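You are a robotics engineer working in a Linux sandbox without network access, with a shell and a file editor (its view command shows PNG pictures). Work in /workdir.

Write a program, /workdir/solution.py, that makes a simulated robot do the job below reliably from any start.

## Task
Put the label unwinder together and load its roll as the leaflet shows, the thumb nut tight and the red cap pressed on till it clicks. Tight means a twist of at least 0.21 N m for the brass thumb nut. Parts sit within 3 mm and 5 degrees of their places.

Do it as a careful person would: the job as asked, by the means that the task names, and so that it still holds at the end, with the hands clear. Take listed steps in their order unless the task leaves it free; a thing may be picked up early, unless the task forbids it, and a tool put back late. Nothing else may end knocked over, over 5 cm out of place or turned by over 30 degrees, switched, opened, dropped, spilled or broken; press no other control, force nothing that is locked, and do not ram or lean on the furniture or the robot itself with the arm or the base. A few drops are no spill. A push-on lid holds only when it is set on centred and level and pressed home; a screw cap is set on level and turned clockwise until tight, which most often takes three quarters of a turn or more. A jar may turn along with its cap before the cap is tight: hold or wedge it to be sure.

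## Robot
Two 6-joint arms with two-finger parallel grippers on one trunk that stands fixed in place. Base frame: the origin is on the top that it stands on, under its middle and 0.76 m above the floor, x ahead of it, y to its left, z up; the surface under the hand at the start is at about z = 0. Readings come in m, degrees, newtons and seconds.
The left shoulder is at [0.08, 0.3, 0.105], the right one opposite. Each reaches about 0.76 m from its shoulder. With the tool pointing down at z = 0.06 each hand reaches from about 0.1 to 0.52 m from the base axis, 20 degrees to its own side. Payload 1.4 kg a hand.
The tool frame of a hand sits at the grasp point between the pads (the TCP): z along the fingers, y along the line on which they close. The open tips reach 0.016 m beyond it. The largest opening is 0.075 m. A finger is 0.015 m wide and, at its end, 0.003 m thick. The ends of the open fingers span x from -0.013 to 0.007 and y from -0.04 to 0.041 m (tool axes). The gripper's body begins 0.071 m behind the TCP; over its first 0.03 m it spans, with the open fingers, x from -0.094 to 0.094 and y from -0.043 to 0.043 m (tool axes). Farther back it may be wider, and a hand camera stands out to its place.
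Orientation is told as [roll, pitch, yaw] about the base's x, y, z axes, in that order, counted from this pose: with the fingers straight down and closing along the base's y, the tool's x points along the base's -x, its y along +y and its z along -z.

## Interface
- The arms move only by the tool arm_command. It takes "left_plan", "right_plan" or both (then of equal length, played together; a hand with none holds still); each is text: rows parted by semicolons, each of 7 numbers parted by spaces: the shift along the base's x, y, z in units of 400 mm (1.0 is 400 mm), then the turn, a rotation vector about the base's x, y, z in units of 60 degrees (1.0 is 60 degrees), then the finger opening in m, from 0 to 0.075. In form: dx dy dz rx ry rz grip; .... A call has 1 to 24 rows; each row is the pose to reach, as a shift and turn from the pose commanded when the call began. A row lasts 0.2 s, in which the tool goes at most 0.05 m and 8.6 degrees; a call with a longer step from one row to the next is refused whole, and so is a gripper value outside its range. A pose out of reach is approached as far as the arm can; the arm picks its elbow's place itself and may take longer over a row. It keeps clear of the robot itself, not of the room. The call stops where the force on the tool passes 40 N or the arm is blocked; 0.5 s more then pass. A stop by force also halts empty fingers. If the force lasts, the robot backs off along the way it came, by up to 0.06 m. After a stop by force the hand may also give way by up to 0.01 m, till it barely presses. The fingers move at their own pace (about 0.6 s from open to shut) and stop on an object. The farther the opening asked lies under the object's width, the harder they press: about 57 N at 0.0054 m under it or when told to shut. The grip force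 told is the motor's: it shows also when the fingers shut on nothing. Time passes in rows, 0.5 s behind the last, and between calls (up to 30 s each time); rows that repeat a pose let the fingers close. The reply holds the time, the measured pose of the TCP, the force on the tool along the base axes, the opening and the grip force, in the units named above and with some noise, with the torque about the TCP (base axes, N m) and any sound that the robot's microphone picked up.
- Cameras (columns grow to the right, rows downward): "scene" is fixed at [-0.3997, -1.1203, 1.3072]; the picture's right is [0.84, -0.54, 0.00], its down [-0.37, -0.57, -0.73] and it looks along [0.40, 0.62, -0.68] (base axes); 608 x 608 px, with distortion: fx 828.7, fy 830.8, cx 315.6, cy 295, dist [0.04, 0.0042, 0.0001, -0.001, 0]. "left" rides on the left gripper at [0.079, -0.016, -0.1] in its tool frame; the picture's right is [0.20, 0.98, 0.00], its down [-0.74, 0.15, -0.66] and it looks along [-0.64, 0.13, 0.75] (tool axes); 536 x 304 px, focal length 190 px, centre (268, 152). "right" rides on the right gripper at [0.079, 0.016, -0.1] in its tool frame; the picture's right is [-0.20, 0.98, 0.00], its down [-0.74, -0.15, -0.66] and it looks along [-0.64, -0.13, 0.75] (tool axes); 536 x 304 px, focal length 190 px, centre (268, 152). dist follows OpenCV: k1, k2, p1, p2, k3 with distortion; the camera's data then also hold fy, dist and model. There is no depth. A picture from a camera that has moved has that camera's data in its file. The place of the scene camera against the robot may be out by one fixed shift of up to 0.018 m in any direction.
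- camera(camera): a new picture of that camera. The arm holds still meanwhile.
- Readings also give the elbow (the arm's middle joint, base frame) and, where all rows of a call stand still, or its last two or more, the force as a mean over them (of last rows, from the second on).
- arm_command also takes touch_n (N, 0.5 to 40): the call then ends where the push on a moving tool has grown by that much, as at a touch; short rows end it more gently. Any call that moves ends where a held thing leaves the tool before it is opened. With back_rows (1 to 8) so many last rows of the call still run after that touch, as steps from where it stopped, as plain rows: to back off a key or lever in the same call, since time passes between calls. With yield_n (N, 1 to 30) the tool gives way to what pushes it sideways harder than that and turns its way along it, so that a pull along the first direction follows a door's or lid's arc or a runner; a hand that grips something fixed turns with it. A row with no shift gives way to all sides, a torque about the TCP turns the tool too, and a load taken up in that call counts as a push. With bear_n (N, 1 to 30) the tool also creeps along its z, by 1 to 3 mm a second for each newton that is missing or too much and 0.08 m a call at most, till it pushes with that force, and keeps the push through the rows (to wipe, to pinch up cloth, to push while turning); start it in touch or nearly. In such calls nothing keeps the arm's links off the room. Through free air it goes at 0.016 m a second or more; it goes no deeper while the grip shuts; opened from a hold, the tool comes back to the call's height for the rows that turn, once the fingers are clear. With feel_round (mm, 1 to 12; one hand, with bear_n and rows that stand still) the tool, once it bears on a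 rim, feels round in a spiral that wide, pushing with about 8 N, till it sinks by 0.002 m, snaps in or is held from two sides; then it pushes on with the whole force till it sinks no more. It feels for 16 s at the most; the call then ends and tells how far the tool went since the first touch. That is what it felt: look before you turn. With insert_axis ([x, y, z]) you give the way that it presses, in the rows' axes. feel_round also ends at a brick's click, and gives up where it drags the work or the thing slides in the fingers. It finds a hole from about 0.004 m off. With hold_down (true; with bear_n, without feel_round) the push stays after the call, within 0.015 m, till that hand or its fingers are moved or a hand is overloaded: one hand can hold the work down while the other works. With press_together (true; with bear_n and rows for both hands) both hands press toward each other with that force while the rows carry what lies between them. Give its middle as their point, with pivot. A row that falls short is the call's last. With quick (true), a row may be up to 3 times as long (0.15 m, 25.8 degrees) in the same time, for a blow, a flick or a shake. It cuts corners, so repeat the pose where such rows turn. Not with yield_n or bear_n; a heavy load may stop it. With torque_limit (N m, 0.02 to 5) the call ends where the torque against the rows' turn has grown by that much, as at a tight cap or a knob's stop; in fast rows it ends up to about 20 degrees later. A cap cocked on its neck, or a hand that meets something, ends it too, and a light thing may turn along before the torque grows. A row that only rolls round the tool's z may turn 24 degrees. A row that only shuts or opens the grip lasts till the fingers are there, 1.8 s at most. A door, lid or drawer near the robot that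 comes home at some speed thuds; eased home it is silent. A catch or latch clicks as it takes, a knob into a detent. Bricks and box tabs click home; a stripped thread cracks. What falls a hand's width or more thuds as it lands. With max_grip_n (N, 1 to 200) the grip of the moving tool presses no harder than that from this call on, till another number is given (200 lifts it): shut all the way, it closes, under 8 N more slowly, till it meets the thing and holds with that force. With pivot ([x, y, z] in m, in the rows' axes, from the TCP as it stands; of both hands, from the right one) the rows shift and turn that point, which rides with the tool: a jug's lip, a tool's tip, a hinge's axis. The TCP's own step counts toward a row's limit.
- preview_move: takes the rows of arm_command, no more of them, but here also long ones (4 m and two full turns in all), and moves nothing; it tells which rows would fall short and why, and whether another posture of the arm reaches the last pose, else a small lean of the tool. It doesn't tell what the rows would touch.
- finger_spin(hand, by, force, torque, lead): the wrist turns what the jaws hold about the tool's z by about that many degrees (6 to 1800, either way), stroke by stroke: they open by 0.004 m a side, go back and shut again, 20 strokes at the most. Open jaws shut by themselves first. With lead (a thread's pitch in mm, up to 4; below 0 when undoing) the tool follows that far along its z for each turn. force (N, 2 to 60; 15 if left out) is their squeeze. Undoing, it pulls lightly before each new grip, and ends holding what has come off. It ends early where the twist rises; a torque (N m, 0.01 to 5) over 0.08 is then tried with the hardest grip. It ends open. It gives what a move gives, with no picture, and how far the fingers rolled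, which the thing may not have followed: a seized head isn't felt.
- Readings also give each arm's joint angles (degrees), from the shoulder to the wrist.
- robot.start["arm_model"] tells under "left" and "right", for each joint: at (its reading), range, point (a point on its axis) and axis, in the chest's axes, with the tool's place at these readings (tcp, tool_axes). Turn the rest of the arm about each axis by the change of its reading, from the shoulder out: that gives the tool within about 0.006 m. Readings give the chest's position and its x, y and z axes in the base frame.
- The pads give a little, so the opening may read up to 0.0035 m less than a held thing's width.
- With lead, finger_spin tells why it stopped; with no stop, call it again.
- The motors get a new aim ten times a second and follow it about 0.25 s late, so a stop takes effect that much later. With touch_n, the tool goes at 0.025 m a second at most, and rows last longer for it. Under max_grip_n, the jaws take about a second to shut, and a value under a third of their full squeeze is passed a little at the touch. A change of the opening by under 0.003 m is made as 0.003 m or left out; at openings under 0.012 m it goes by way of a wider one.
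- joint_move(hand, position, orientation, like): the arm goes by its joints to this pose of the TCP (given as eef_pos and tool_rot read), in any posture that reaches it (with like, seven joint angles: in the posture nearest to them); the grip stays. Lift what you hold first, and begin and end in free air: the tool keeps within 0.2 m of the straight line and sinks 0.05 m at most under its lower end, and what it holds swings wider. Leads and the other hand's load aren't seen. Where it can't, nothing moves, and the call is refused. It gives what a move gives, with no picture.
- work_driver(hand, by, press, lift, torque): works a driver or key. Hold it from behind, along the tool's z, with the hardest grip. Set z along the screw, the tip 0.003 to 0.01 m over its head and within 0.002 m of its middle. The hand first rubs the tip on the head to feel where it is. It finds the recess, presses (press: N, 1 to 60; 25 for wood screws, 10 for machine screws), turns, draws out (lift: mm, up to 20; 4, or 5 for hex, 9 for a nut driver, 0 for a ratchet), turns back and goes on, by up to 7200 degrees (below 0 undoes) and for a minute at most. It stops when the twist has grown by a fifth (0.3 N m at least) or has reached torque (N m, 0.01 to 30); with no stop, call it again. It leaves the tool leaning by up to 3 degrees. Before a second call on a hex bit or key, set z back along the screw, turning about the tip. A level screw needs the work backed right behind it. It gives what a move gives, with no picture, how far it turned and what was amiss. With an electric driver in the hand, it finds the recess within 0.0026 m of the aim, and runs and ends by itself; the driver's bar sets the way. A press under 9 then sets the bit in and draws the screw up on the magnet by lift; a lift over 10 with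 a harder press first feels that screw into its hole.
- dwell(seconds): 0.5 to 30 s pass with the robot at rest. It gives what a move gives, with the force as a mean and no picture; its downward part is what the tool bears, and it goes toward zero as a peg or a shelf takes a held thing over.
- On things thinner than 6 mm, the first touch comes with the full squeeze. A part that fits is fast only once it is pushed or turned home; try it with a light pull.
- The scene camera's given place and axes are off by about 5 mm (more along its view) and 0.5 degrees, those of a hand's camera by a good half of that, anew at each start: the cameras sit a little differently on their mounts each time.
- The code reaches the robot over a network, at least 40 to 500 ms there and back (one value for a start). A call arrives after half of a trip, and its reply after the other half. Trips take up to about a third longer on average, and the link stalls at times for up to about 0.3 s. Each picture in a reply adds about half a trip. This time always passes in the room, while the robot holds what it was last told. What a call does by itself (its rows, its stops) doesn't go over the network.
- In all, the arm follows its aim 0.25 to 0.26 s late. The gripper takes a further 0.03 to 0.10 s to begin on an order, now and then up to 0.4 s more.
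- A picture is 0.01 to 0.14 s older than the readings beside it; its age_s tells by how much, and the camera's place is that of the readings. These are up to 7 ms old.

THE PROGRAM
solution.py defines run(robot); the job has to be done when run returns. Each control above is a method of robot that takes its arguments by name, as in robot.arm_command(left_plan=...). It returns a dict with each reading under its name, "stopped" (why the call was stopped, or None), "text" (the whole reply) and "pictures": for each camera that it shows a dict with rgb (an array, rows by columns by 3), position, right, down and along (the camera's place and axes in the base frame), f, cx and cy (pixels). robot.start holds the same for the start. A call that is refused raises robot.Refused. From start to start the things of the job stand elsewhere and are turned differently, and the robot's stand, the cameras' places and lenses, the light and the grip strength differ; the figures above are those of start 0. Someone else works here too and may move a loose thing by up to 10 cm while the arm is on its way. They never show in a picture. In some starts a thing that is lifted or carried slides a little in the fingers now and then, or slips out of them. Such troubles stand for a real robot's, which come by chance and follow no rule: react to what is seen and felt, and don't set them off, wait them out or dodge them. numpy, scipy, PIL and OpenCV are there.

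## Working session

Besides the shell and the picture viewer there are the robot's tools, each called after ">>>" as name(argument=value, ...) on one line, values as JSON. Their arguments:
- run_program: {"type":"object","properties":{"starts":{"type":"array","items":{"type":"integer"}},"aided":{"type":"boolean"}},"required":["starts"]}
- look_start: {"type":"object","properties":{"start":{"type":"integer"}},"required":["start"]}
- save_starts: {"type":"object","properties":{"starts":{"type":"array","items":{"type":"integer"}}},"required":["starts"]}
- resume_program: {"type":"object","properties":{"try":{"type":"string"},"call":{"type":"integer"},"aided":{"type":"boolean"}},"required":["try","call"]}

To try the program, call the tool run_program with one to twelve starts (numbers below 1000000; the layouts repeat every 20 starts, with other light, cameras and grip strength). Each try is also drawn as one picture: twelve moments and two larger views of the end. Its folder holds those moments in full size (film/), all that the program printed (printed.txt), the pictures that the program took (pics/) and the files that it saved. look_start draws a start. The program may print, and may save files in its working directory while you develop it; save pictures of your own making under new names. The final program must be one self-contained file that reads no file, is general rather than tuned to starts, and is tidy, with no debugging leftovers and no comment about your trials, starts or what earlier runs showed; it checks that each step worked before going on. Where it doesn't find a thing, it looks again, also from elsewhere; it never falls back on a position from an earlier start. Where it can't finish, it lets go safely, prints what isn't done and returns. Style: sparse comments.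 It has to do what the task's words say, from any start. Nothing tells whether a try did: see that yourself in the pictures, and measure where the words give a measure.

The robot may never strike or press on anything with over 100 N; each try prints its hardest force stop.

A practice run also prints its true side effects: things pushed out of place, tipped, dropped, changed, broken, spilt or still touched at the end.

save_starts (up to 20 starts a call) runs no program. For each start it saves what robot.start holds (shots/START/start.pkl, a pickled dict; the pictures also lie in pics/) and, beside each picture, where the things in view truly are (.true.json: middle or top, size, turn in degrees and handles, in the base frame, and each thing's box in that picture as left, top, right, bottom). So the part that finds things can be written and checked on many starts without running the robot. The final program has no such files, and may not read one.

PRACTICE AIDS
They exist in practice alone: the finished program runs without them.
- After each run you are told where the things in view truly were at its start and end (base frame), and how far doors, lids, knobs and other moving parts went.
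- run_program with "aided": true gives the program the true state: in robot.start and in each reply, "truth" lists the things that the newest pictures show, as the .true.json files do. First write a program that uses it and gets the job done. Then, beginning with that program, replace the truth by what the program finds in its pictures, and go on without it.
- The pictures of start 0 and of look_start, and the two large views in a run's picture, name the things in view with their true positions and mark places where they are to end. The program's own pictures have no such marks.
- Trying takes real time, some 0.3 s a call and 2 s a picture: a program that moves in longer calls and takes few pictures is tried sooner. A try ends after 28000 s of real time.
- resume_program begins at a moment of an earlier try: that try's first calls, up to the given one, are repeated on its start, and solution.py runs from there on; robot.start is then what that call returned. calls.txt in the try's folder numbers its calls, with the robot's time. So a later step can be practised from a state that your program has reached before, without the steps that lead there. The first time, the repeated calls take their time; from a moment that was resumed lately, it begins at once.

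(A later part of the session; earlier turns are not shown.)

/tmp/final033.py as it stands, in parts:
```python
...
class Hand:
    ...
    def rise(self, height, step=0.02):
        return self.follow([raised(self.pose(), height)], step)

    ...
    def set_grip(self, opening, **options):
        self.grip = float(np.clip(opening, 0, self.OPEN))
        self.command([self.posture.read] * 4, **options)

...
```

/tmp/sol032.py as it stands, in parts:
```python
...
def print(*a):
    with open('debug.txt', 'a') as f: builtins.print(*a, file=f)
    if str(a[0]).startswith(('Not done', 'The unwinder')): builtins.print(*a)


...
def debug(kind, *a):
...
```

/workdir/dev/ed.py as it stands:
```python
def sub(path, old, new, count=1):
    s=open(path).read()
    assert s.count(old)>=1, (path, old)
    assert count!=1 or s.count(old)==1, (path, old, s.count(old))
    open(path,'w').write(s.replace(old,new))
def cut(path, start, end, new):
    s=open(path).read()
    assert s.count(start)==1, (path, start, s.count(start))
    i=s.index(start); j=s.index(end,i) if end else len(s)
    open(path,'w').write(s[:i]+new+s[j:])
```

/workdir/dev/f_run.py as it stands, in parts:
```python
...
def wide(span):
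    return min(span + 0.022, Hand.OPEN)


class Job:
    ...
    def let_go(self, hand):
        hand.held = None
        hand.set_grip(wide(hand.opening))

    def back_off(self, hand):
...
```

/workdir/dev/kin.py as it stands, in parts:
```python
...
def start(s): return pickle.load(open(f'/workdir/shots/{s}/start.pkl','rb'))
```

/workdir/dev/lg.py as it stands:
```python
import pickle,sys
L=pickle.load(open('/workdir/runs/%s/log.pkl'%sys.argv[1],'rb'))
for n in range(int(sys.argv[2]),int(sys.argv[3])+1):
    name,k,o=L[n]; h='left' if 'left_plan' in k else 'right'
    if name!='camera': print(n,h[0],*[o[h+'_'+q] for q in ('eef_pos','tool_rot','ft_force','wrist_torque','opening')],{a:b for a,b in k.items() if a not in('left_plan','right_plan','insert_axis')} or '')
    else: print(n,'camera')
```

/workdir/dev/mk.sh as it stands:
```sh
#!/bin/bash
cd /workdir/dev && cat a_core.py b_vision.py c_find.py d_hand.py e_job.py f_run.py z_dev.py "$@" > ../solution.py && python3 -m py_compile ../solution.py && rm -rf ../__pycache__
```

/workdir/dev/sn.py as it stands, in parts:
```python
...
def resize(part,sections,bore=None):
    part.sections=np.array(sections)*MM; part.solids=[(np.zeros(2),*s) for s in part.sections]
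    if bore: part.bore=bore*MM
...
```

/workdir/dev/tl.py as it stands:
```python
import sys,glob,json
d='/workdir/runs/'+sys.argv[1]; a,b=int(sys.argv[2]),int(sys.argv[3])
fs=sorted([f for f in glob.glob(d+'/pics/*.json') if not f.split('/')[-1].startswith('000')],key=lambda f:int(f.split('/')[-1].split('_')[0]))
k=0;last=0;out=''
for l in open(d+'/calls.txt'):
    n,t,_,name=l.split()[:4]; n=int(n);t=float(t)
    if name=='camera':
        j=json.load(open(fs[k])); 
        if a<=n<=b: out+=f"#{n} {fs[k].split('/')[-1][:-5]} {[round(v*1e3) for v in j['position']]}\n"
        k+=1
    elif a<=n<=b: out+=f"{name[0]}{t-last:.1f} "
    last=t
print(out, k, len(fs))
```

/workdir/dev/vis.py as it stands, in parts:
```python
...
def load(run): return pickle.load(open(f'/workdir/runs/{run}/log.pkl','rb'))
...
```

```bash
cd /workdir; cat > solution.py <<'EOF'
def run(robot):
    print([l for l in robot.start["text"].split("\n") if not l.startswith(("chest", "left joints", "right joints"))])
    raise SystemExit("inspection only")
EOF
python3 dev/tl.py 033_start99 1 205 > /tmp/a.txt; python3 dev/tl.py 034_start99 1 200 > /tmp/b.txt; paste -d'|' /tmp/a.txt <(sed -E 's/ [0-9]+_(left|right).*//' /tmp/b.txt) | sed -E 's/ [0-9]+_(l|r)[a-z]+/\1/; s/, / /g'
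```

```text
a2.2 a2.4 a4.1 #4r [106 -228 243]|a2.2 a2.4 a4.1 #4
a1.7 #6r [109 -188 247]|a1.6 #6
a1.5 #8r [137 -132 234]|a1.7 #8
a2.3 #10r [217 -139 237]|a2.3 #10
a3.5 #12r [111 -40 241]|a3.5 #12
a2.3 #14r [85 -213 206]|a2.4 #14
a1.5 #16r [129 -139 239]|a1.5 #16
a5.0 a1.5 #19l [128 252 240]|a4.8 a1.6 #19
a2.6 #21l [104 291 240]|a2.4 #21
a1.9 #23l [140 299 192]|a1.9 #23
a2.9 #25l [207 246 197]|a2.9 #25
a4.2 #27l [159 381 198]|a4.0 #27
a3.0 #29l [128 296 198]|a3.0 #29
a2.0 #31l [204 288 248]|a1.9 #31
a1.5 #33l [231 341 248]|a1.7 #33
a2.1 #35l [127 283 247]|a2.0 #35
a2.2 #37l [221 225 249]|a2.9 #37
a2.9 #39l [104 246 250]|a3.0 #39
a2.3 #41l [135 145 248]|a2.2 #41
a3.8 a2.3 #44r [147 -292 237]|a3.7 a2.3 #44
a3.0 #46r [194 -257 246]|a2.7 #46
a2.0 #48r [149 -292 240]|a1.9 #48
a2.1 #50r [142 -333 238]|a2.1 #50
a1.9 #52r [178 -339 246]|a1.8 #52
a1.4 #54r [180 -329 246]|a1.3 #54
a1.7 #56r [203 -399 246]|a1.7 #56
a2.2 #58r [132 -307 246]|a2.2 #58
a3.2 #60r [237 -281 245]|a3.1 #60
a2.4 #62r [115 -261 247]|a2.2 #62
a3.1 #64r [185 -171 246]|a3.3 #64
a2.2 #66r [79 -234 249]|a2.2 #66
a3.2 #68r [71 -122 249]|a3.0 #68
a5.3 #70r [110 -292 247]|a5.4 #70
a4.2 #72r [206 -271 180]|a4.1 #72
a1.8 a1.0 #75r [208 -269 144]|a1.8 #74
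a1.2 a1.1 a1.2 a1.0 #80r [205 -269 118]|a1.2 a1.1 a1.1 a0.9 #79
a2.8 #82r [205 -269 119]|a2.9 #81
a2.1 #84r [206 -269 178]|a2.1 #83
a5.9 a1.5 #87r [119 -131 249]|a5.9 a1.5 #86
a1.6 #89r [118 -129 240]|a1.6 #88
a1.5 #91r [120 -128 232]|a1.4 #90
a1.4 #93r [120 -128 230]|a1.4 #92
a1.4 #95r [120 -127 230]|a1.6 a1.1 a1.1 a1.1 a1.2 a1.1 a1.1 a1.1 a1.1 a1.2 a1.1 #104
a1.5 #97r [120 -128 230]|a2.0 a1.9 #107
a1.5 a1.1 a1.1 a1.1 a1.1 a1.2 a1.1 a1.1 a1.2 a1.1 a1.1 a1.1 a1.0 #111r [121 -126 149]|a5.4 a1.3 #110
a2.1 a1.9 #114r [122 -131 248]|a5.9 #112
a5.6 a1.3 #117l [104 292 244]|a2.4 #114
a5.8 #119l [152 41 233]|a3.7 #116
a2.4 #121l [115 -40 240]|a2.4 #118
a3.6 #123l [241 35 237]|a1.5 #120
a2.3 #125l [118 130 205]|a5.7 #122
a1.5 #127l [151 51 243]|a1.7 #124
a5.7 #129l [163 271 167]|a1.1 a1.2 a1.1 a1.0 #129
a1.8 a0.9 #132l [164 271 131]|a2.7 #131
a1.3 a1.1 a1.1 a0.9 a0.9 #138l [164 271 107]|a1.8 #133
a2.7 #140l [164 271 107]|a5.7 a1.5 #136
a1.8 #142l [162 271 164]|a2.7 #138
a5.7 a1.7 #145l [141 12 242]|a1.1 #140
a1.4 #147l [138 10 223]|a1.4 a1.1 a1.1 a1.1 a1.1 a1.2 a1.1 a1.1 a1.1 a1.2 a1.1 a1.1 a0.9 #154
a1.2 #149l [137 12 222]|a1.9 a1.8 #157
a1.2 #151l [138 13 220]|a5.6 a1.7 #160
a1.4 a1.1 a1.1 a1.1 a1.2 a1.1 a1.1 a1.1 a1.2 a1.1 a1.3 a1.1 #164l [137 14 134]|a3.5 #162
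a1.3 a1.7 #167l [140 16 229]|a1.9 #164
a5.7 a1.7 #170r [150 -296 248]|a1.2 a1.2 a1.1 a0.9 #169
a3.6 #172r [235 -313 187]|a2.6 #171
a2.1 #174r [236 -316 151]|a2.1 #173
a1.9 a1.1 a1.1 a1.0 #179r [237 -314 124]|a5.6 #175
a2.5 #181r [236 -314 123]|a1.4 #177
a2.2 #183r [236 -314 180]|a2.4 #179
a5.3 #185r [121 -130 253]|a1.5 a1.1 a1.2 a1.1 #184
a1.4 #187r [119 -130 241]|a1.9 a1.7 #187
a2.4 #189r [120 -128 180]|a5.8 a0.9 a1.7 #191
a1.2 #191r [120 -129 176]|a3.4 a0.9 #194
a1.4 a1.1 a1.1 a0.9 #196r [119 -129 151]|a1.7 a1.0 #197
a1.8 a1.8 #199r [119 -132 247]|a1.1 a1.4 a1.1  142 142
a5.8 a1.1 #202l [194 284 246]|
a3.4 #204l [267 283 167]|
a1.7  149 149|
```

>>> resume_program(try="033_start99", call=165)

```text
start 99: the program crashed; ended at 226 s after 0 calls; force stops 1, the hardest at 59 N; side effects: none; picture: runs/036_start99/film.png
truly, at the start (base frame, m): unwinder base middle [0.211, -0.051, 0.053], turned 38.0 degrees; brake collar middle [0.224, -0.345, 0.01], turned -89.0 degrees; blue hub flange middle [0.241, 0.334, 0.017], turned -105.0 degrees; blank label roll middle [0.314, -0.348, 0.025], turned -89.0 degrees; orange top flange middle [0.365, 0.3, 0.013], turned -105.0 degrees; guide roller middle [0.321, -0.432, 0.029], turned -89.0 degrees; brass thumb nut middle [0.251, -0.424, 0.012], turned -89.0 degrees; red post cap middle [0.192, -0.41, 0.012], turned -89.0 degrees; unwinder parts tray middle [0.26, -0.389, 0.01], turned -89.0 degrees; flange tray middle [0.303, 0.317, 0.005], turned -105.0 degrees; in-progress sign stand middle [0.249, -0.585, 0.026], turned -90.0 degrees; status card middle [0.188, -0.585, 0.033], turned -90.0 degrees; status card middle [0.388, -0.585, 0.033], turned -90.0 degrees; done sign stand middle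 [0.449, -0.585, 0.026], turned -90.0 degrees; left end divider middle [0.445, 0.494, 0.045], turned -91.0 degrees; status card middle [0.602, 0.379, 0.033], turned -91.0 degrees
truly, at the end (base frame, m): unwinder base middle [0.211, -0.05, 0.053], turned 38.0 degrees; blank label roll middle [0.314, -0.348, 0.025], turned -89.0 degrees; orange top flange middle [0.365, 0.3, 0.013], turned -105.0 degrees; guide roller middle [0.321, -0.432, 0.029], turned -89.0 degrees; brass thumb nut middle [0.251, -0.424, 0.012], turned -89.0 degrees; red post cap middle [0.192, -0.41, 0.012], turned -89.0 degrees; unwinder parts tray middle [0.26, -0.389, 0.01], turned -89.0 degrees; status card middle [0.188, -0.585, 0.033], turned -90.0 degrees; in-progress sign stand middle [0.249, -0.585, 0.026], turned -90.0 degrees; status card middle [0.388, -0.585, 0.033], turned -90.0 degrees; label unwinder leaflet middle [0.509, -0.063, 0.133], turned -92.0 degrees; done sign stand middle [0.449, -0.585, 0.026], turned -90.0 degrees; spare lane divider middle [0.465, -0.675, 0.045], turned -90.0 degrees; flange tray middle [0.303, 0.317, 0.005], turned -105.0 degrees; spare lane divider middle [0.465, -0.725, 0.045], turned -90.0 degrees
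['t: 226.0', 'left_eef_pos: [0.1817, -0.0741, 0.0579]', 'left_tool_rot: [0.2, -12.8, -73.5]', 'left_ft_force: [0.1, 0.2, 0.0]', 'left_mean force: [0.46, -2.04, 8.42]', 'left_wrist_torque: [0.05, -0.01, 0.01]', 'left_opening: 0.0451', 'left_finger_force: 0.0', 'left_joint angles: [72.1, 25.6, 0.0, 87.6, 54.0, 89.9, -1.4]', 'left_elbow: [0.1009, 0.1718, 0.3429]', 'right_eef_pos: [0.1821, -0.4483, 0.1793]', 'right_tool_rot: [-0.9, -12.5, -52.0]', 'right_ft_force: [-0.1, 0.0, 0.3]', 'right_mean force: [-0.63, 0.02, -0.22]', 'right_wrist_torque: [0.02, 0.01, -0.01]', 'right_opening: 0.0549', 'right_finger_force: 0.1', 'right_joint angles: [-49.8, -17.7, 0.0, 106.1, 79.1, 91.4, 2.1]', 'right_elbow: [0.0211, -0.2543, 0.3571]', 'stops so far: 1, the hardest at 59 N', 'stopped in row 1 (left hand): the force on the tool passed its limit at 59 N (the readings are from after the stop); the commanded pose is now the measured one']
inspection only
```

>>> resume_program(try="033_start99", call=163)

```text
start 99: the program crashed; ended at 225 s after 0 calls; force stops 0; side effects: unwinder lower is still touched; picture: runs/037_start99/film.png
truly, at the start (base frame, m): unwinder base middle [0.211, -0.051, 0.053], turned 38.0 degrees; brake collar middle [0.224, -0.345, 0.01], turned -89.0 degrees; blue hub flange middle [0.241, 0.334, 0.017], turned -105.0 degrees; blank label roll middle [0.314, -0.348, 0.025], turned -89.0 degrees; orange top flange middle [0.365, 0.3, 0.013], turned -105.0 degrees; guide roller middle [0.321, -0.432, 0.029], turned -89.0 degrees; brass thumb nut middle [0.251, -0.424, 0.012], turned -89.0 degrees; red post cap middle [0.192, -0.41, 0.012], turned -89.0 degrees; unwinder parts tray middle [0.26, -0.389, 0.01], turned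 -89.0 degrees; flange tray middle [0.303, 0.317, 0.005], turned -105.0 degrees; in-progress sign stand middle [0.249, -0.585, 0.026], turned -90.0 degrees; status card middle [0.188, -0.585, 0.033], turned -90.0 degrees; status card middle [0.388, -0.585, 0.033], turned -90.0 degrees; done sign stand middle [0.449, -0.585, 0.026], turned -90.0 degrees; left end divider middle [0.445, 0.494, 0.045], turned -91.0 degrees; status card middle [0.602, 0.379, 0.033], turned -91.0 degrees
truly, at the end (base frame, m): unwinder base middle [0.211, -0.051, 0.053], turned 38.0 degrees; blank label roll middle [0.314, -0.348, 0.025], turned -89.0 degrees; orange top flange middle [0.365, 0.3, 0.013], turned -105.0 degrees; guide roller middle [0.321, -0.432, 0.029], turned -89.0 degrees; brass thumb nut middle [0.251, -0.424, 0.012], turned -89.0 degrees; red post cap middle [0.192, -0.41, 0.012], turned -89.0 degrees; unwinder parts tray middle [0.26, -0.389, 0.01], turned -89.0 degrees; status card middle [0.188, -0.585, 0.033], turned -90.0 degrees; in-progress sign stand middle [0.249, -0.585, 0.026], turned -90.0 degrees; status card middle [0.388, -0.585, 0.033], turned -90.0 degrees; label unwinder leaflet middle [0.509, -0.063, 0.133], turned -92.0 degrees; done sign stand middle [0.449, -0.585, 0.026], turned -90.0 degrees; spare lane divider middle [0.465, -0.675, 0.045], turned -90.0 degrees; flange tray middle [0.303, 0.317, 0.005], turned -105.0 degrees; spare lane divider middle [0.465, -0.725, 0.045], turned -90.0 degrees
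['t: 224.5', 'left_eef_pos: [0.1804, -0.0762, 0.0525]', 'left_tool_rot: [-0.2, -12.7, -73.5]', 'left_ft_force: [0.0, -0.1, -0.6]', 'left_wrist_torque: [0.05, -0.01, 0.01]', 'left_opening: 0.0231', 'left_finger_force: 30.7', 'left_joint angles: [72.2, 26.4, 0.0, 87.7, 53.3, 89.5, -1.3]', 'left_elbow: [0.102, 0.169, 0.342]', 'right_eef_pos: [0.182, -0.4484, 0.1792]', 'right_tool_rot: [-1.0, -12.5, -52.0]', 'right_ft_force: [-0.2, 0.3, 0.4]', 'right_wrist_torque: [0.0, -0.01, 0.02]', 'right_opening: 0.0549', 'right_finger_force: 0.2', 'right_joint angles: [-49.8, -17.7, 0.0, 106.1, 79.1, 91.4, 2.2]', 'right_elbow: [0.0211, -0.2542, 0.3571]']
inspection only
```

```bash
cd /workdir; cp /tmp/final033.py solution.py; python3 dev/tl.py 033_start99 150 168 | grep -o "#[0-9]* [0-9]*_[a-z]*"; python3 dev/tl.py 034_start99 150 158 | grep -o "#[0-9]* [0-9]*_[a-z]*"; cd dev; python3 lg.py 034_start99 149 157; grep -E "#(131|133|136|138|140|154) (held|aim|low)" ../runs/034_start99/debug.txt
```

```text
#151 178_left
#164 192_left
#167 195_left
#154 182_left
#157 185_left
149 l [0.1807, -0.0763, 0.0894] [-0.3, -12.2, -73.3] [0.5, -0.5, -0.4] [-0.02, 0.02, -0.02] 0.0224 
150 l [0.1807, -0.0759, 0.0821] [-0.3, -12.2, -73.3] [0.8, -1.0, 0.2] [0.01, 0.02, 0.0] 0.0224 
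151 l [0.1806, -0.0761, 0.0748] [-0.3, -12.4, -73.3] [0.3, -0.9, 0.0] [-0.01, 0.03, -0.01] 0.0224 
152 l [0.1805, -0.0762, 0.0711] [-0.3, -12.4, -73.3] [0.7, -0.1, 0.3] [-0.02, 0.0, -0.01] 0.0224 
153 l [0.1804, -0.0763, 0.0696] [-0.3, -12.5, -73.3] [-0.1, -1.7, -1.1] [0.03, 0.03, 0.04] 0.0224 
154 camera
155 l [0.1807, -0.0759, 0.0666] [-0.2, -12.5, -73.3] [-0.8, -1.2, -0.3] [0.05, 0.0, 0.01] 0.0443 
156 l [0.1823, -0.0749, 0.1553] [-0.2, -12.6, -73.4] [-1.0, 3.4, -2.7] [-0.03, 0.0, 0.0] 0.0443 
157 camera
#131 held blue hub flange [ 1.7 -0.2 21.3] dx [-0.  -0.2  0.1] [-0.  -0.1 -0. ] op 0.0231 30.3 F [-0.6 -0.4  0.8]
#133 held blue hub flange [ 1.6 -0.2 21.3] dx [ 0.  -0.2  0. ] [ 0.  -0.1  0. ] op 0.0231 30.3 F [ 0.2  0.  -1.4]
#136 aim blue hub flange [ 0.3 -0.7 10.3] tilt [ 0.4 -0.1] F [-0.6  1.3 -1.8] op 0.0224
#138 aim blue hub flange [ 0.2 -1.3  9.8] tilt [ 0.  -0.2] F [ 0.9 -2.9  1.1] op 0.0224
#140 aim blue hub flange [0.2 0.3 5.8] tilt [ 0.  -0.5] F [ 0.4 -0.9  0. ] op 0.0224
#154 low blue hub flange [0.9 0.4 0. ] tilt [-0.1  0.2] F [-0.1 -1.7 -1.1] op 0.0224
```

```bash
cd /workdir; python3 dev/tl.py 033_start99 138 143 | grep -o "#[0-9]* [0-9]*_[a-z]*"; python3 - <<'EOF'
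import cv2,numpy as np,glob
fs=['runs/033_start99/pics/192_left.png','runs/034_start99/pics/182_left.png']
ims=[cv2.resize((255*(cv2.imread(f)[40:304,130:410]/255.)**.6).astype(np.uint8),None,fx=2.8,fy=2.8,interpolation=cv2.INTER_CUBIC) for f in fs]
cv2.imwrite('/tmp/pic.png',np.hstack(ims))
EOF
cat > dev/t43.py <<'EOF'
import pickle,glob,numpy as np,collections
rows=collections.defaultdict(list)
for d in sorted(glob.glob('/workdir/runs/0[23][0-9]_start*')):
    try: log=pickle.load(open(d+'/log.pkl','rb'))
    except Exception: continue
    for i,(name,k,o) in enumerate(log):
        if name!='arm_command' or i<2: continue
        h='left' if 'left_plan' in k else 'right'; p=log[i-1][2]
        if p[h+'_finger_force']>10 and o[h+'_opening']>p[h+'_opening']+0.018 and h+'_mean force' in o:
            rows[round(p[h+'_opening']*500)*2].append((d[-11:],i,np.array(o[h+'_mean force']),(np.array(o[h+'_eef_pos'])-p[h+'_eef_pos'])*1e3,p[h+'_ft_force'],p[h+'_eef_pos'][2]))
for w,r in sorted(rows.items()):
    F=np.array([x[2] for x in r]); D=np.array([x[3] for x in r])
    print(w,len(r),'|F| pct',np.percentile(np.linalg.norm(F,axis=1),[50,90,100]).round(1),'dz',np.percentile(D[:,2],[0,10,50,90,100]).round(1))
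EOF
python3 dev/t43.py
```

```text
#138 163_left
#140 166_left
#142 168_leftTraceback (most recent call last):
  File "/workdir/dev/t43.py", line 9, in <module>
    if p[h+'_finger_force']>10 and o[h+'_opening']>p[h+'_opening']+0.018 and h+'_mean force' in o:
       ~^^^^^^^^^^^^^^^^^^^
KeyError: 'right_finger_force'
```

View /tmp/pic.png

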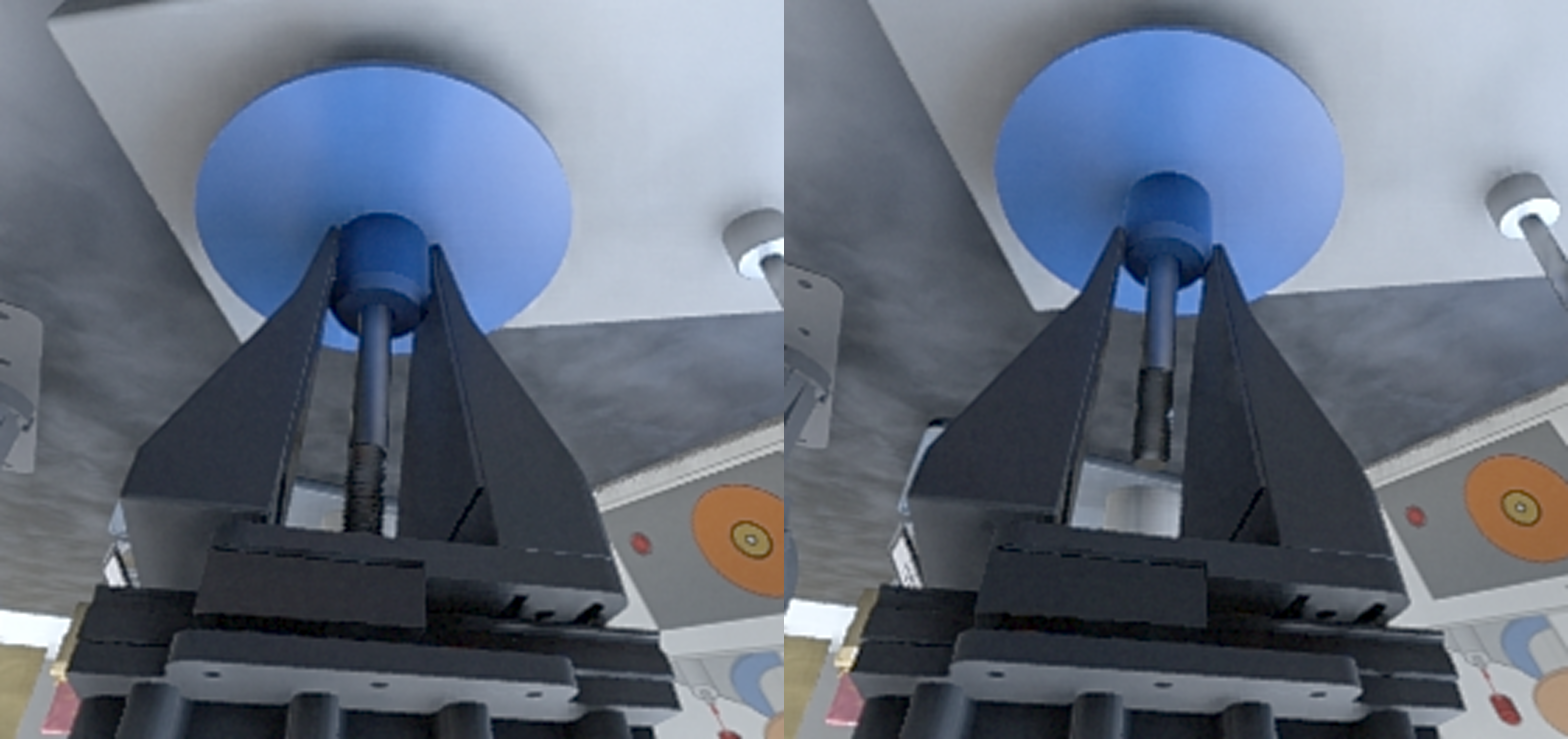

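```bash
cd /workdir; cat > dev/t43.py <<'EOF'
import pickle,glob,numpy as np,collections,re
rows=collections.defaultdict(list)
for d in sorted(glob.glob('/workdir/runs/0[23][0-9]_start*')):
    if d.split('/')[-1][:3] not in ('020','028','030','031','032','034'): continue
    try: log=pickle.load(open(d+'/log.pkl','rb'))
    except Exception: continue
    txt=open(d+'/debug.txt').read()
    for m in re.finditer(r'#(\d+) low ([a-z ]+) \[(.*?)\] tilt \[(.*?)\]',txt):
        i=int(m[1])+1; name,k,o=log[i]; p=log[i-2][2]
        if name!='arm_command': continue
        h='left' if 'left_plan' in k else 'right'
        if o[h+'_opening']>p[h+'_opening']+0.01:
            inh=re.findall(r'#%d track .*inhand \[(.*?)\]'%(i-1),txt)
            rows[m[2]].append((d[-11:],h[0],np.array(o[h+'_mean force']),((np.array(o[h+'_eef_pos'])-p[h+'_eef_pos'])*1e3).round(1),o[h+'_ft_force'],p[h+'_tool_rot'][1],m[3].split()[-1],inh[0].split()[-1]))
for w,r in sorted(rows.items()):
    F=np.array([x[2] for x in r]); D=np.array([x[3] for x in r])
    print(w,len(r),'|F| pct',np.percentile(np.linalg.norm(F,axis=1),[50,90,100]).round(1),'dz',np.percentile(D[:,2],[0,10,50,90,100]).round(1), 'low',np.percentile([float(x[6]) for x in r],[0,50,100]), 'inhand',np.percentile([float(x[7]) for x in r],[0,10,50,100]))
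for w in ('blue hub flange','brake collar'):
  for x in sorted(rows[w],key=lambda x:-np.linalg.norm(x[2]))[:5]: print(w,*x)
EOF
python3 dev/t43.py
```

```text
Traceback (most recent call last):
  File "/workdir/dev/t43.py", line 12, in <module>
    if o[h+'_opening']>p[h+'_opening']+0.01:
                       ~^^^^^^^^^^^^^^
KeyError: 'right_opening'
```

```bash
cd /workdir; python3 - <<'EOF'
import pickle
log=pickle.load(open('/workdir/runs/034_start99/log.pkl','rb'))
for i in (152,153,154,155): print(i,log[i][0],[k for k in log[i][2] if k.startswith('left')])
EOF
sed -i "s/if o\[h+'_opening'\]>p/if h+'_opening' in p and o[h+'_opening']>p/" dev/t43.py; python3 dev/t43.py
```

```text
152 arm_command ['left_eef_pos', 'left_tool_rot', 'left_ft_force', 'left_wrist_torque', 'left_opening', 'left_finger_force', 'left_joint angles', 'left_elbow', "left joints allow a turn about the tool's z of"]
153 arm_command ['left_eef_pos', 'left_tool_rot', 'left_ft_force', 'left_wrist_torque', 'left_opening', 'left_finger_force', 'left_joint angles', 'left_elbow', "left joints allow a turn about the tool's z of"]
154 camera []
155 arm_command ['left_eef_pos', 'left_tool_rot', 'left_ft_force', 'left_mean force', 'left_wrist_torque', 'left_opening', 'left_finger_force', 'left_joint angles', 'left_elbow', "left joints allow a turn about the tool's z of"]
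blue hub flange 62 |F| pct [0.6 1.4 4. ] dz [-3.  -1.  -0.2  0.1  0.8] low [-2.  -0.2  1.1] inhand [17.7  18.61 20.55 38.1 ]
brake collar 61 |F| pct [0.5 0.8 1.4] dz [-1.9 -1.3 -0.5  0.1  0.2] low [-1.8 -0.3  0.8] inhand [15.3 15.8 17.8 20.9]
guide roller 59 |F| pct [0.5 0.9 1.4] dz [-1.8 -1.3 -0.5  0.   0.3] low [-3.5 -0.2  1.4] inhand [26.7  29.28 31.5  39.1 ]
label roll 62 |F| pct [0.5 0.9 1.2] dz [-1.5 -0.9 -0.2  0.1  0.2] low [-1.2  0.   0.8] inhand [19.7  20.91 22.45 36.1 ]
orange top flange 62 |F| pct [0.7 1.6 2.2] dz [-1.6 -0.8 -0.1  0.5  0.9] low [-1.1 -0.1  0.8] inhand [17.6  18.61 20.5  30.8 ]
thumb nut 62 |F| pct [0.8 1.3 2.1] dz [-1.6 -0.5  0.   0.3  0.9] low [-6.2 -0.2  0.9] inhand [15.5  16.   17.45 22.2 ]
blue hub flange 028_start21 l [-2.64  1.05  2.75] [-0.5 -3.2  0.8] [-2.6, 1.3, 2.3] -0.1 -1.6 19.1
blue hub flange 028_start33 l [0.61 1.57 3.43] [3.5 0.1 0.2] [-0.8, 1.2, 3.7] -9.0 -2. 20.7
blue hub flange 030_start66 l [ 0.44 -1.26  1.71] [-0.3 -1.3  0.1] [0.5, -0.1, 2.2] -17.2 -1.6 20.8
blue hub flange 030_start70 l [ 0.75 -1.32  0.49] [-0.1 -0.3  0.1] [0.8, -0.3, -0.5] -24.0 -0.6 21.5
blue hub flange 031_start74 l [-0.72 -0.45  1.15] [-1.6 -1.5  0.4] [-0.5, -0.2, 0.8] -10.5 -0.7 19.5
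brake collar 032_start89 r [-0.74  0.02  1.18] [ 0.2 -0.1 -0.2] [-2.2, -0.6, 1.1] -1.9 -1.4 15.7
brake collar 031_start73 r [0.46 0.89 0.12] [-0.7 -0.6 -1.7] [-0.2, 0.6, 0.4] -0.3 -0.7 17.1
brake collar 030_start61 r [-0.46 -0.72  0.  ] [-0.1 -0.4 -1.4] [-0.6, 0.5, -2.1] -2.9 0.7 17.4
brake collar 030_start68 r [-0.34 -0.77  0.02] [ 0.8 -1.4 -1.9] [-0.2, 0.0, -0.1] -2.2 -1.4 16.3
brake collar 032_start94 r [0.41 0.67 0.29] [-0.5 -0.5 -1.5] [0.1, 0.2, 0.7] -7.2 -1.2 17.8
```

```bash
cd /workdir; cat > solution.py <<'EOF'
def run(robot):
    for g in (0.0265, 0.030, 0.034, 0.038, 0.0451):
        o = robot.arm_command(left_plan="; ".join([f"0 0 0 0 0 0 {g}"] * 3))
        print(g, *[o.get("left_" + k) for k in ("eef_pos", "ft_force", "mean force", "opening")], o["stopped"])
    raise SystemExit("inspection only")
EOF
```

```text
(no output)
```

>>> resume_program(try="033_start99", call=164)

```text
start 99: the program crashed; ended at 232 s after 5 calls; force stops 0; side effects: unwinder lower is still touched; picture: runs/038_start99/film.png
truly, at the start (base frame, m): unwinder base middle [0.211, -0.051, 0.053], turned 38.0 degrees; brake collar middle [0.224, -0.345, 0.01], turned -89.0 degrees; blue hub flange middle [0.241, 0.334, 0.017], turned -105.0 degrees; blank label roll middle [0.314, -0.348, 0.025], turned -89.0 degrees; orange top flange middle [0.365, 0.3, 0.013], turned -105.0 degrees; guide roller middle [0.321, -0.432, 0.029], turned -89.0 degrees; brass thumb nut middle [0.251, -0.424, 0.012], turned -89.0 degrees; red post cap middle [0.192, -0.41, 0.012], turned -89.0 degrees; unwinder parts tray middle [0.26, -0.389, 0.01], turned -89.0 degrees; flange tray middle [0.303, 0.317, 0.005], turned -105.0 degrees; in-progress sign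 stand middle [0.249, -0.585, 0.026], turned -90.0 degrees; status card middle [0.188, -0.585, 0.033], turned -90.0 degrees; status card middle [0.388, -0.585, 0.033], turned -90.0 degrees; done sign stand middle [0.449, -0.585, 0.026], turned -90.0 degrees; left end divider middle [0.445, 0.494, 0.045], turned -91.0 degrees; status card middle [0.602, 0.379, 0.033], turned -91.0 degrees
truly, at the end (base frame, m): unwinder base middle [0.211, -0.051, 0.053], turned 38.0 degrees; blue hub flange middle [0.183, -0.072, 0.039], turned 150.0 degrees; blank label roll middle [0.314, -0.348, 0.025], turned -89.0 degrees; orange top flange middle [0.365, 0.3, 0.013], turned -105.0 degrees; guide roller middle [0.321, -0.432, 0.029], turned -89.0 degrees; brass thumb nut middle [0.251, -0.424, 0.012], turned -89.0 degrees; red post cap middle [0.192, -0.41, 0.012], turned -89.0 degrees; unwinder parts tray middle [0.26, -0.389, 0.01], turned -89.0 degrees; status card middle [0.188, -0.585, 0.033], turned -90.0 degrees; in-progress sign stand middle [0.249, -0.585, 0.026], turned -90.0 degrees; status card middle [0.388, -0.585, 0.033], turned -90.0 degrees; label unwinder leaflet middle [0.509, -0.063, 0.133], turned -92.0 degrees; done sign stand middle [0.449, -0.585, 0.026], turned -90.0 degrees; spare lane divider middle [0.465, -0.675, 0.045], turned -90.0 degrees; flange tray middle [0.303, 0.317, 0.005], turned -105.0 degrees; spare lane divider middle [0.465, -0.725, 0.045], turned -90.0 degrees
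0.0265 [0.1805, -0.077, 0.0517] [-1.1, 0.6, 1.1] [0.21, -0.64, 0.48] 0.0261 None
0.03 [0.1802, -0.0771, 0.0517] [-0.2, 0.0, 0.5] [0.06, 0.04, 0.48] 0.0302 None
0.034 [0.1804, -0.077, 0.0516] [0.2, -1.4, 0.8] [-0.18, -0.17, 0.2] 0.0341 None
0.038 [0.1805, -0.077, 0.0516] [0.6, -0.1, 1.0] [-0.26, 0.49, 0.14] 0.0381 None
0.0451 [0.1814, -0.0768, 0.0517] [0.2, -0.5, 1.1] [0.34, -0.11, 0.96] 0.045 None
inspection only
```

```bash
cd /workdir; cp /tmp/final033.py solution.py; python3 - <<'EOF'
import cv2,numpy as np,glob
fs=['280_left','297_right','300_right','304_right','313_right','318_right']
ims=[(255*(cv2.imread(f'runs/033_start104/pics/{f}.png')[:250]/255.)**.7).astype(np.uint8) for f in fs]
for im,f in zip(ims,fs): cv2.putText(im,f,(3,14),0,.45,(0,255,255),1)
cv2.imwrite('/tmp/pic.png',np.vstack([np.hstack(ims[:3]),np.hstack(ims[3:])]))
EOF
```

```text
(no output)
```

View /tmp/pic.png

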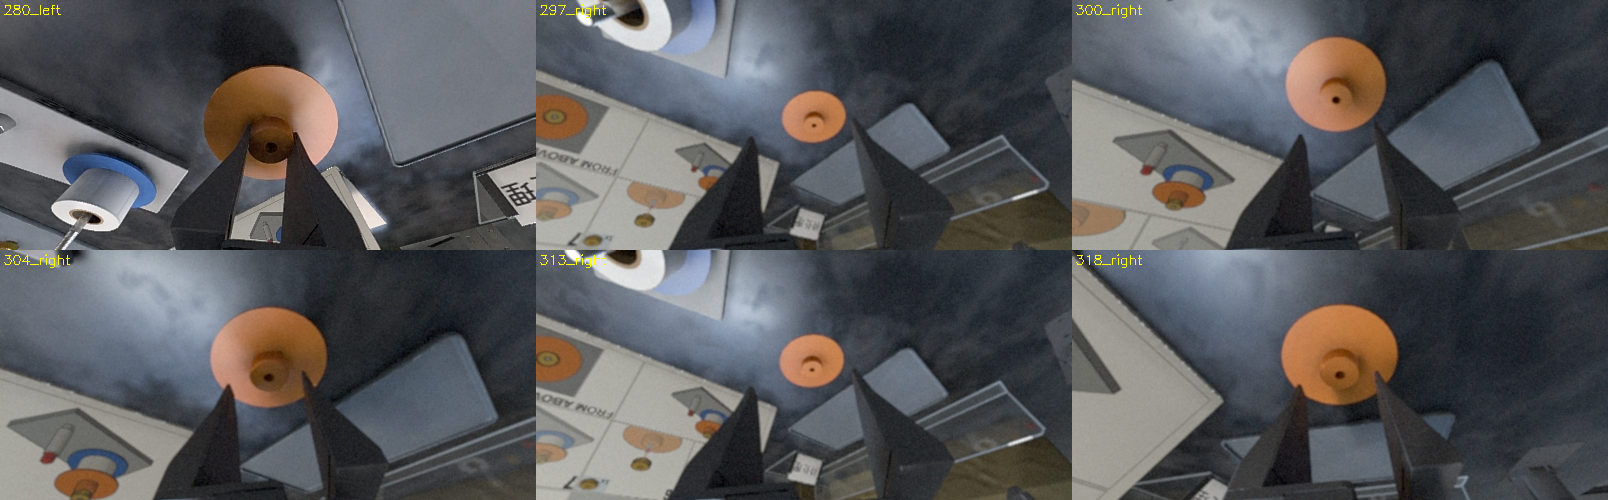

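```bash
cd /workdir; cat > solution.py <<'EOF'
def run(robot):
    print([l for l in robot.start["text"].split("\n") if not l.startswith(("chest", "left"))])
    for d in (-4, -4, -4, -4):
        o = robot.arm_command(right_plan=f"0 0 {d / 400} 0 0 0 0.0538")
        print(d, *[o.get("right_" + k) for k in ("eef_pos", "tool_rot", "ft_force", "wrist_torque")], o["stopped"])
    raise SystemExit("inspection only")
EOF
python3 - <<'EOF'
import json,numpy as np
for f in ('300_right','304_right','318_right','323_right'):
    j=json.load(open(f'/workdir/runs/033_start104/pics/{f}.json'))
    C=np.array([j[k] for k in ('right','down','along')]).T
    al=np.array([-0.6431,-0.133,0.7542]); r=np.array([-0.2026,0.9793,0]); M=np.array([r,np.cross(al,r),al]).T
    R=C@M.T; print(f,(np.array(j['position'])-R@[0.079,0.0162,-0.1004]).round(4))
EOF
```

```text
300_right [ 0.3303 -0.0316  0.0844]
304_right [ 0.3304 -0.0346  0.0453]
318_right [ 0.332  -0.0346  0.0465]
323_right [ 0.3306 -0.0336  0.0226]
```

>>> resume_program(try="033_start104", call=272)

```text
start 104: the program crashed; ended at 369 s after 4 calls; force stops 0; side effects: unwinder upper is still touched; picture: runs/039_start104/film.png
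truly, at the start (base frame, m): unwinder base middle [0.299, -0.199, 0.053], turned -167.0 degrees; brake collar middle [0.232, -0.518, 0.01], turned -106.0 degrees; blue hub flange middle [0.3, 0.146, 0.017], turned -95.0 degrees; blank label roll middle [0.317, -0.547, 0.025], turned -106.0 degrees; orange top flange middle [0.428, 0.134, 0.013], turned -95.0 degrees; guide roller middle [0.299, -0.63, 0.029], turned -106.0 degrees; brass thumb nut middle [0.234, -0.601, 0.012], turned -106.0 degrees; red post cap middle [0.183, -0.571, 0.012], turned -106.0 degrees; left end divider middle [0.445, 0.294, 0.045], turned -91.0 degrees; label unwinder leaflet middle [0.545, -0.216, 0.133], turned -89.0 degrees; flange tray middle [0.364, 0.14, 0.005], turned -95.0 degrees; status card middle [0.602, 0.179, 0.033], turned -91.0 degrees; tall carton middle [0.317, 0.545, 0.143], turned -97.0 degrees; pending sign stand middle [0.663, 0.178, 0.026], turned -91.0 degrees; flat carton middle [0.623, 0.506, 0.053], turned -100.0 degrees; unwinder parts tray middle [0.253, -0.571, 0.01], turned -106.0 degrees
truly, at the end (base frame, m): unwinder base middle [0.245, -0.228, 0.053], turned -167.0 degrees; blue hub flange middle [0.28, -0.221, 0.039], turned -148.0 degrees; blank label roll middle [0.28, -0.221, 0.05], turned -41.0 degrees; orange top flange middle [0.324, -0.016, 0.009], turned -122.0 degrees; guide roller middle [0.299, -0.63, 0.029], turned -107.0 degrees; brass thumb nut middle [0.234, -0.6, 0.012], turned -106.0 degrees; red post cap middle [0.183, -0.57, 0.012], turned -106.0 degrees; flange tray middle [0.364, 0.14, 0.005], turned -95.0 degrees; left end divider middle [0.445, 0.294, 0.045], turned -91.0 degrees; tall carton middle [0.317, 0.545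, 0.143], turned -97.0 degrees; label unwinder leaflet middle [0.545, -0.216, 0.133], turned -89.0 degrees; status card middle [0.602, 0.179, 0.033], turned -91.0 degrees; pending sign stand middle [0.663, 0.178, 0.026], turned -91.0 degrees; brown-taped carton middle [0.61, 0.544, 0.195], turned -93.0 degrees
['t: 364.9', 'right_eef_pos: [0.3311, -0.0312, 0.027]', 'right_tool_rot: [1.1, 0.0, 45.9]', 'right_ft_force: [0.5, -0.2, 0.3]', 'right_wrist_torque: [-0.02, 0.02, 0.02]', 'right_opening: 0.053', 'right_finger_force: 0.1', 'right_joint angles: [44.4, 36.9, 0.0, 78.1, 65.1, 88.9, -1.5]', 'right_elbow: [0.1871, -0.1749, 0.316]', "right joints allow a turn about the tool's z of: [120.0, -120.0]"]
-4 [0.3309, -0.0314, 0.023] [1.1, 0.1, 45.9] [-0.3, -0.4, -0.1] [-0.01, -0.01, 0.0] None
-4 [0.3306, -0.0311, 0.0226] [1.1, 0.1, 45.9] [-1.1, 0.5, 2.3] [-0.04, -0.02, -0.02] None
-4 [0.3308, -0.0312, 0.0226] [1.1, 0.1, 45.9] [0.1, 1.6, 6.9] [-0.09, -0.01, 0.02] None
-4 [0.3304, -0.0309, 0.0227] [1.1, -0.3, 46.0] [2.2, 2.0, 9.0] [-0.07, -0.02, -0.01] None
inspection only
```

```bash
cd /workdir/dev; python3 - <<'EOF'
from ed import sub
sub('f_run.py', '''        hand.held = None
        hand.set_grip(wide(hand.opening))
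''', '''        part, hand.held, opening = hand.held, None, hand.opening
        if part in self.scene.flanges:
            # The fingertips may rest on the disc, so they come off it before they open wide.
            hand.set_grip(opening + 5 * MM)
            hand.rise(4 * MM)
        hand.set_grip(wide(opening))
''')
EOF
python3 mkfinal.py /tmp/final041.py; cd ..; cat > solution.py <<'EOF'
def run(robot):
    for plan in (["0 0 0 0 0 0 0.0281"] * 4, ["0 0 0.01 0 0 0 0.0281"], ["0 0 0 0 0 0 0.0451"] * 4):
        o = robot.arm_command(left_plan="; ".join(plan))
        print(*[o.get("left_" + k) for k in ("eef_pos", "ft_force", "mean force", "opening")], o["stopped"])
    raise SystemExit("inspection only")
EOF
```

```text
undefined set()
1899 lines
```

>>> resume_program(try="033_start99", call=164)

```text
start 99: the program crashed; ended at 229 s after 3 calls; force stops 0; side effects: none; picture: runs/040_start99/film.png
truly, at the start (base frame, m): unwinder base middle [0.211, -0.051, 0.053], turned 38.0 degrees; brake collar middle [0.224, -0.345, 0.01], turned -89.0 degrees; blue hub flange middle [0.241, 0.334, 0.017], turned -105.0 degrees; blank label roll middle [0.314, -0.348, 0.025], turned -89.0 degrees; orange top flange middle [0.365, 0.3, 0.013], turned -105.0 degrees; guide roller middle [0.321, -0.432, 0.029], turned -89.0 degrees; brass thumb nut middle [0.251, -0.424, 0.012], turned -89.0 degrees; red post cap middle [0.192, -0.41, 0.012], turned -89.0 degrees; unwinder parts tray middle [0.26, -0.389, 0.01], turned -89.0 degrees; flange tray middle [0.303, 0.317, 0.005], turned -105.0 degrees; in-progress sign stand middle [0.249, -0.585, 0.026], turned -90.0 degrees; status card middle [0.188, -0.585, 0.033], turned -90.0 degrees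; status card middle [0.388, -0.585, 0.033], turned -90.0 degrees; done sign stand middle [0.449, -0.585, 0.026], turned -90.0 degrees; left end divider middle [0.445, 0.494, 0.045], turned -91.0 degrees; status card middle [0.602, 0.379, 0.033], turned -91.0 degrees
truly, at the end (base frame, m): unwinder base middle [0.211, -0.051, 0.053], turned 38.0 degrees; blue hub flange middle [0.183, -0.071, 0.039], turned 151.0 degrees; blank label roll middle [0.314, -0.348, 0.025], turned -89.0 degrees; orange top flange middle [0.365, 0.3, 0.013], turned -105.0 degrees; guide roller middle [0.321, -0.432, 0.029], turned -89.0 degrees; brass thumb nut middle [0.251, -0.424, 0.012], turned -89.0 degrees; red post cap middle [0.192, -0.41, 0.012], turned -89.0 degrees; unwinder parts tray middle [0.26, -0.389, 0.01], turned -89.0 degrees; status card middle [0.188, -0.585, 0.033], turned -90.0 degrees; in-progress sign stand middle [0.249, -0.585, 0.026], turned -90.0 degrees; status card middle [0.388, -0.585, 0.033], turned -90.0 degrees; label unwinder leaflet middle [0.509, -0.063, 0.133], turned -92.0 degrees; done sign stand middle [0.449, -0.585, 0.026], turned -90.0 degrees; spare lane divider middle [0.465, -0.675, 0.045], turned -90.0 degrees; flange tray middle [0.303, 0.317, 0.005], turned -105.0 degrees; spare lane divider middle [0.465, -0.725, 0.045], turned -90.0 degrees
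[0.1805, -0.077, 0.0517] [-1.1, 0.6, 1.1] [0.2, -0.6, 0.46] 0.0281 None
[0.1801, -0.0748, 0.0521] [-0.3, 0.8, 0.5] None 0.0281 None
[0.1803, -0.0758, 0.0541] [-0.1, -0.5, 0.2] [-0.55, 1.09, -0.4] 0.0451 None
inspection only
```

```bash
cd /workdir; cp /tmp/final041.py solution.py; diff /tmp/final033.py solution.py
```

```text
1586,1587c1586,1591
<         hand.held = None
<         hand.set_grip(wide(hand.opening))
---
>         part, hand.held, opening = hand.held, None, hand.opening
>         if part in self.scene.flanges:
>             # The fingertips may rest on the disc, so they come off it before they open wide.
>             hand.set_grip(opening + 5 * MM)
>             hand.rise(4 * MM)
>         hand.set_grip(wide(opening))
```

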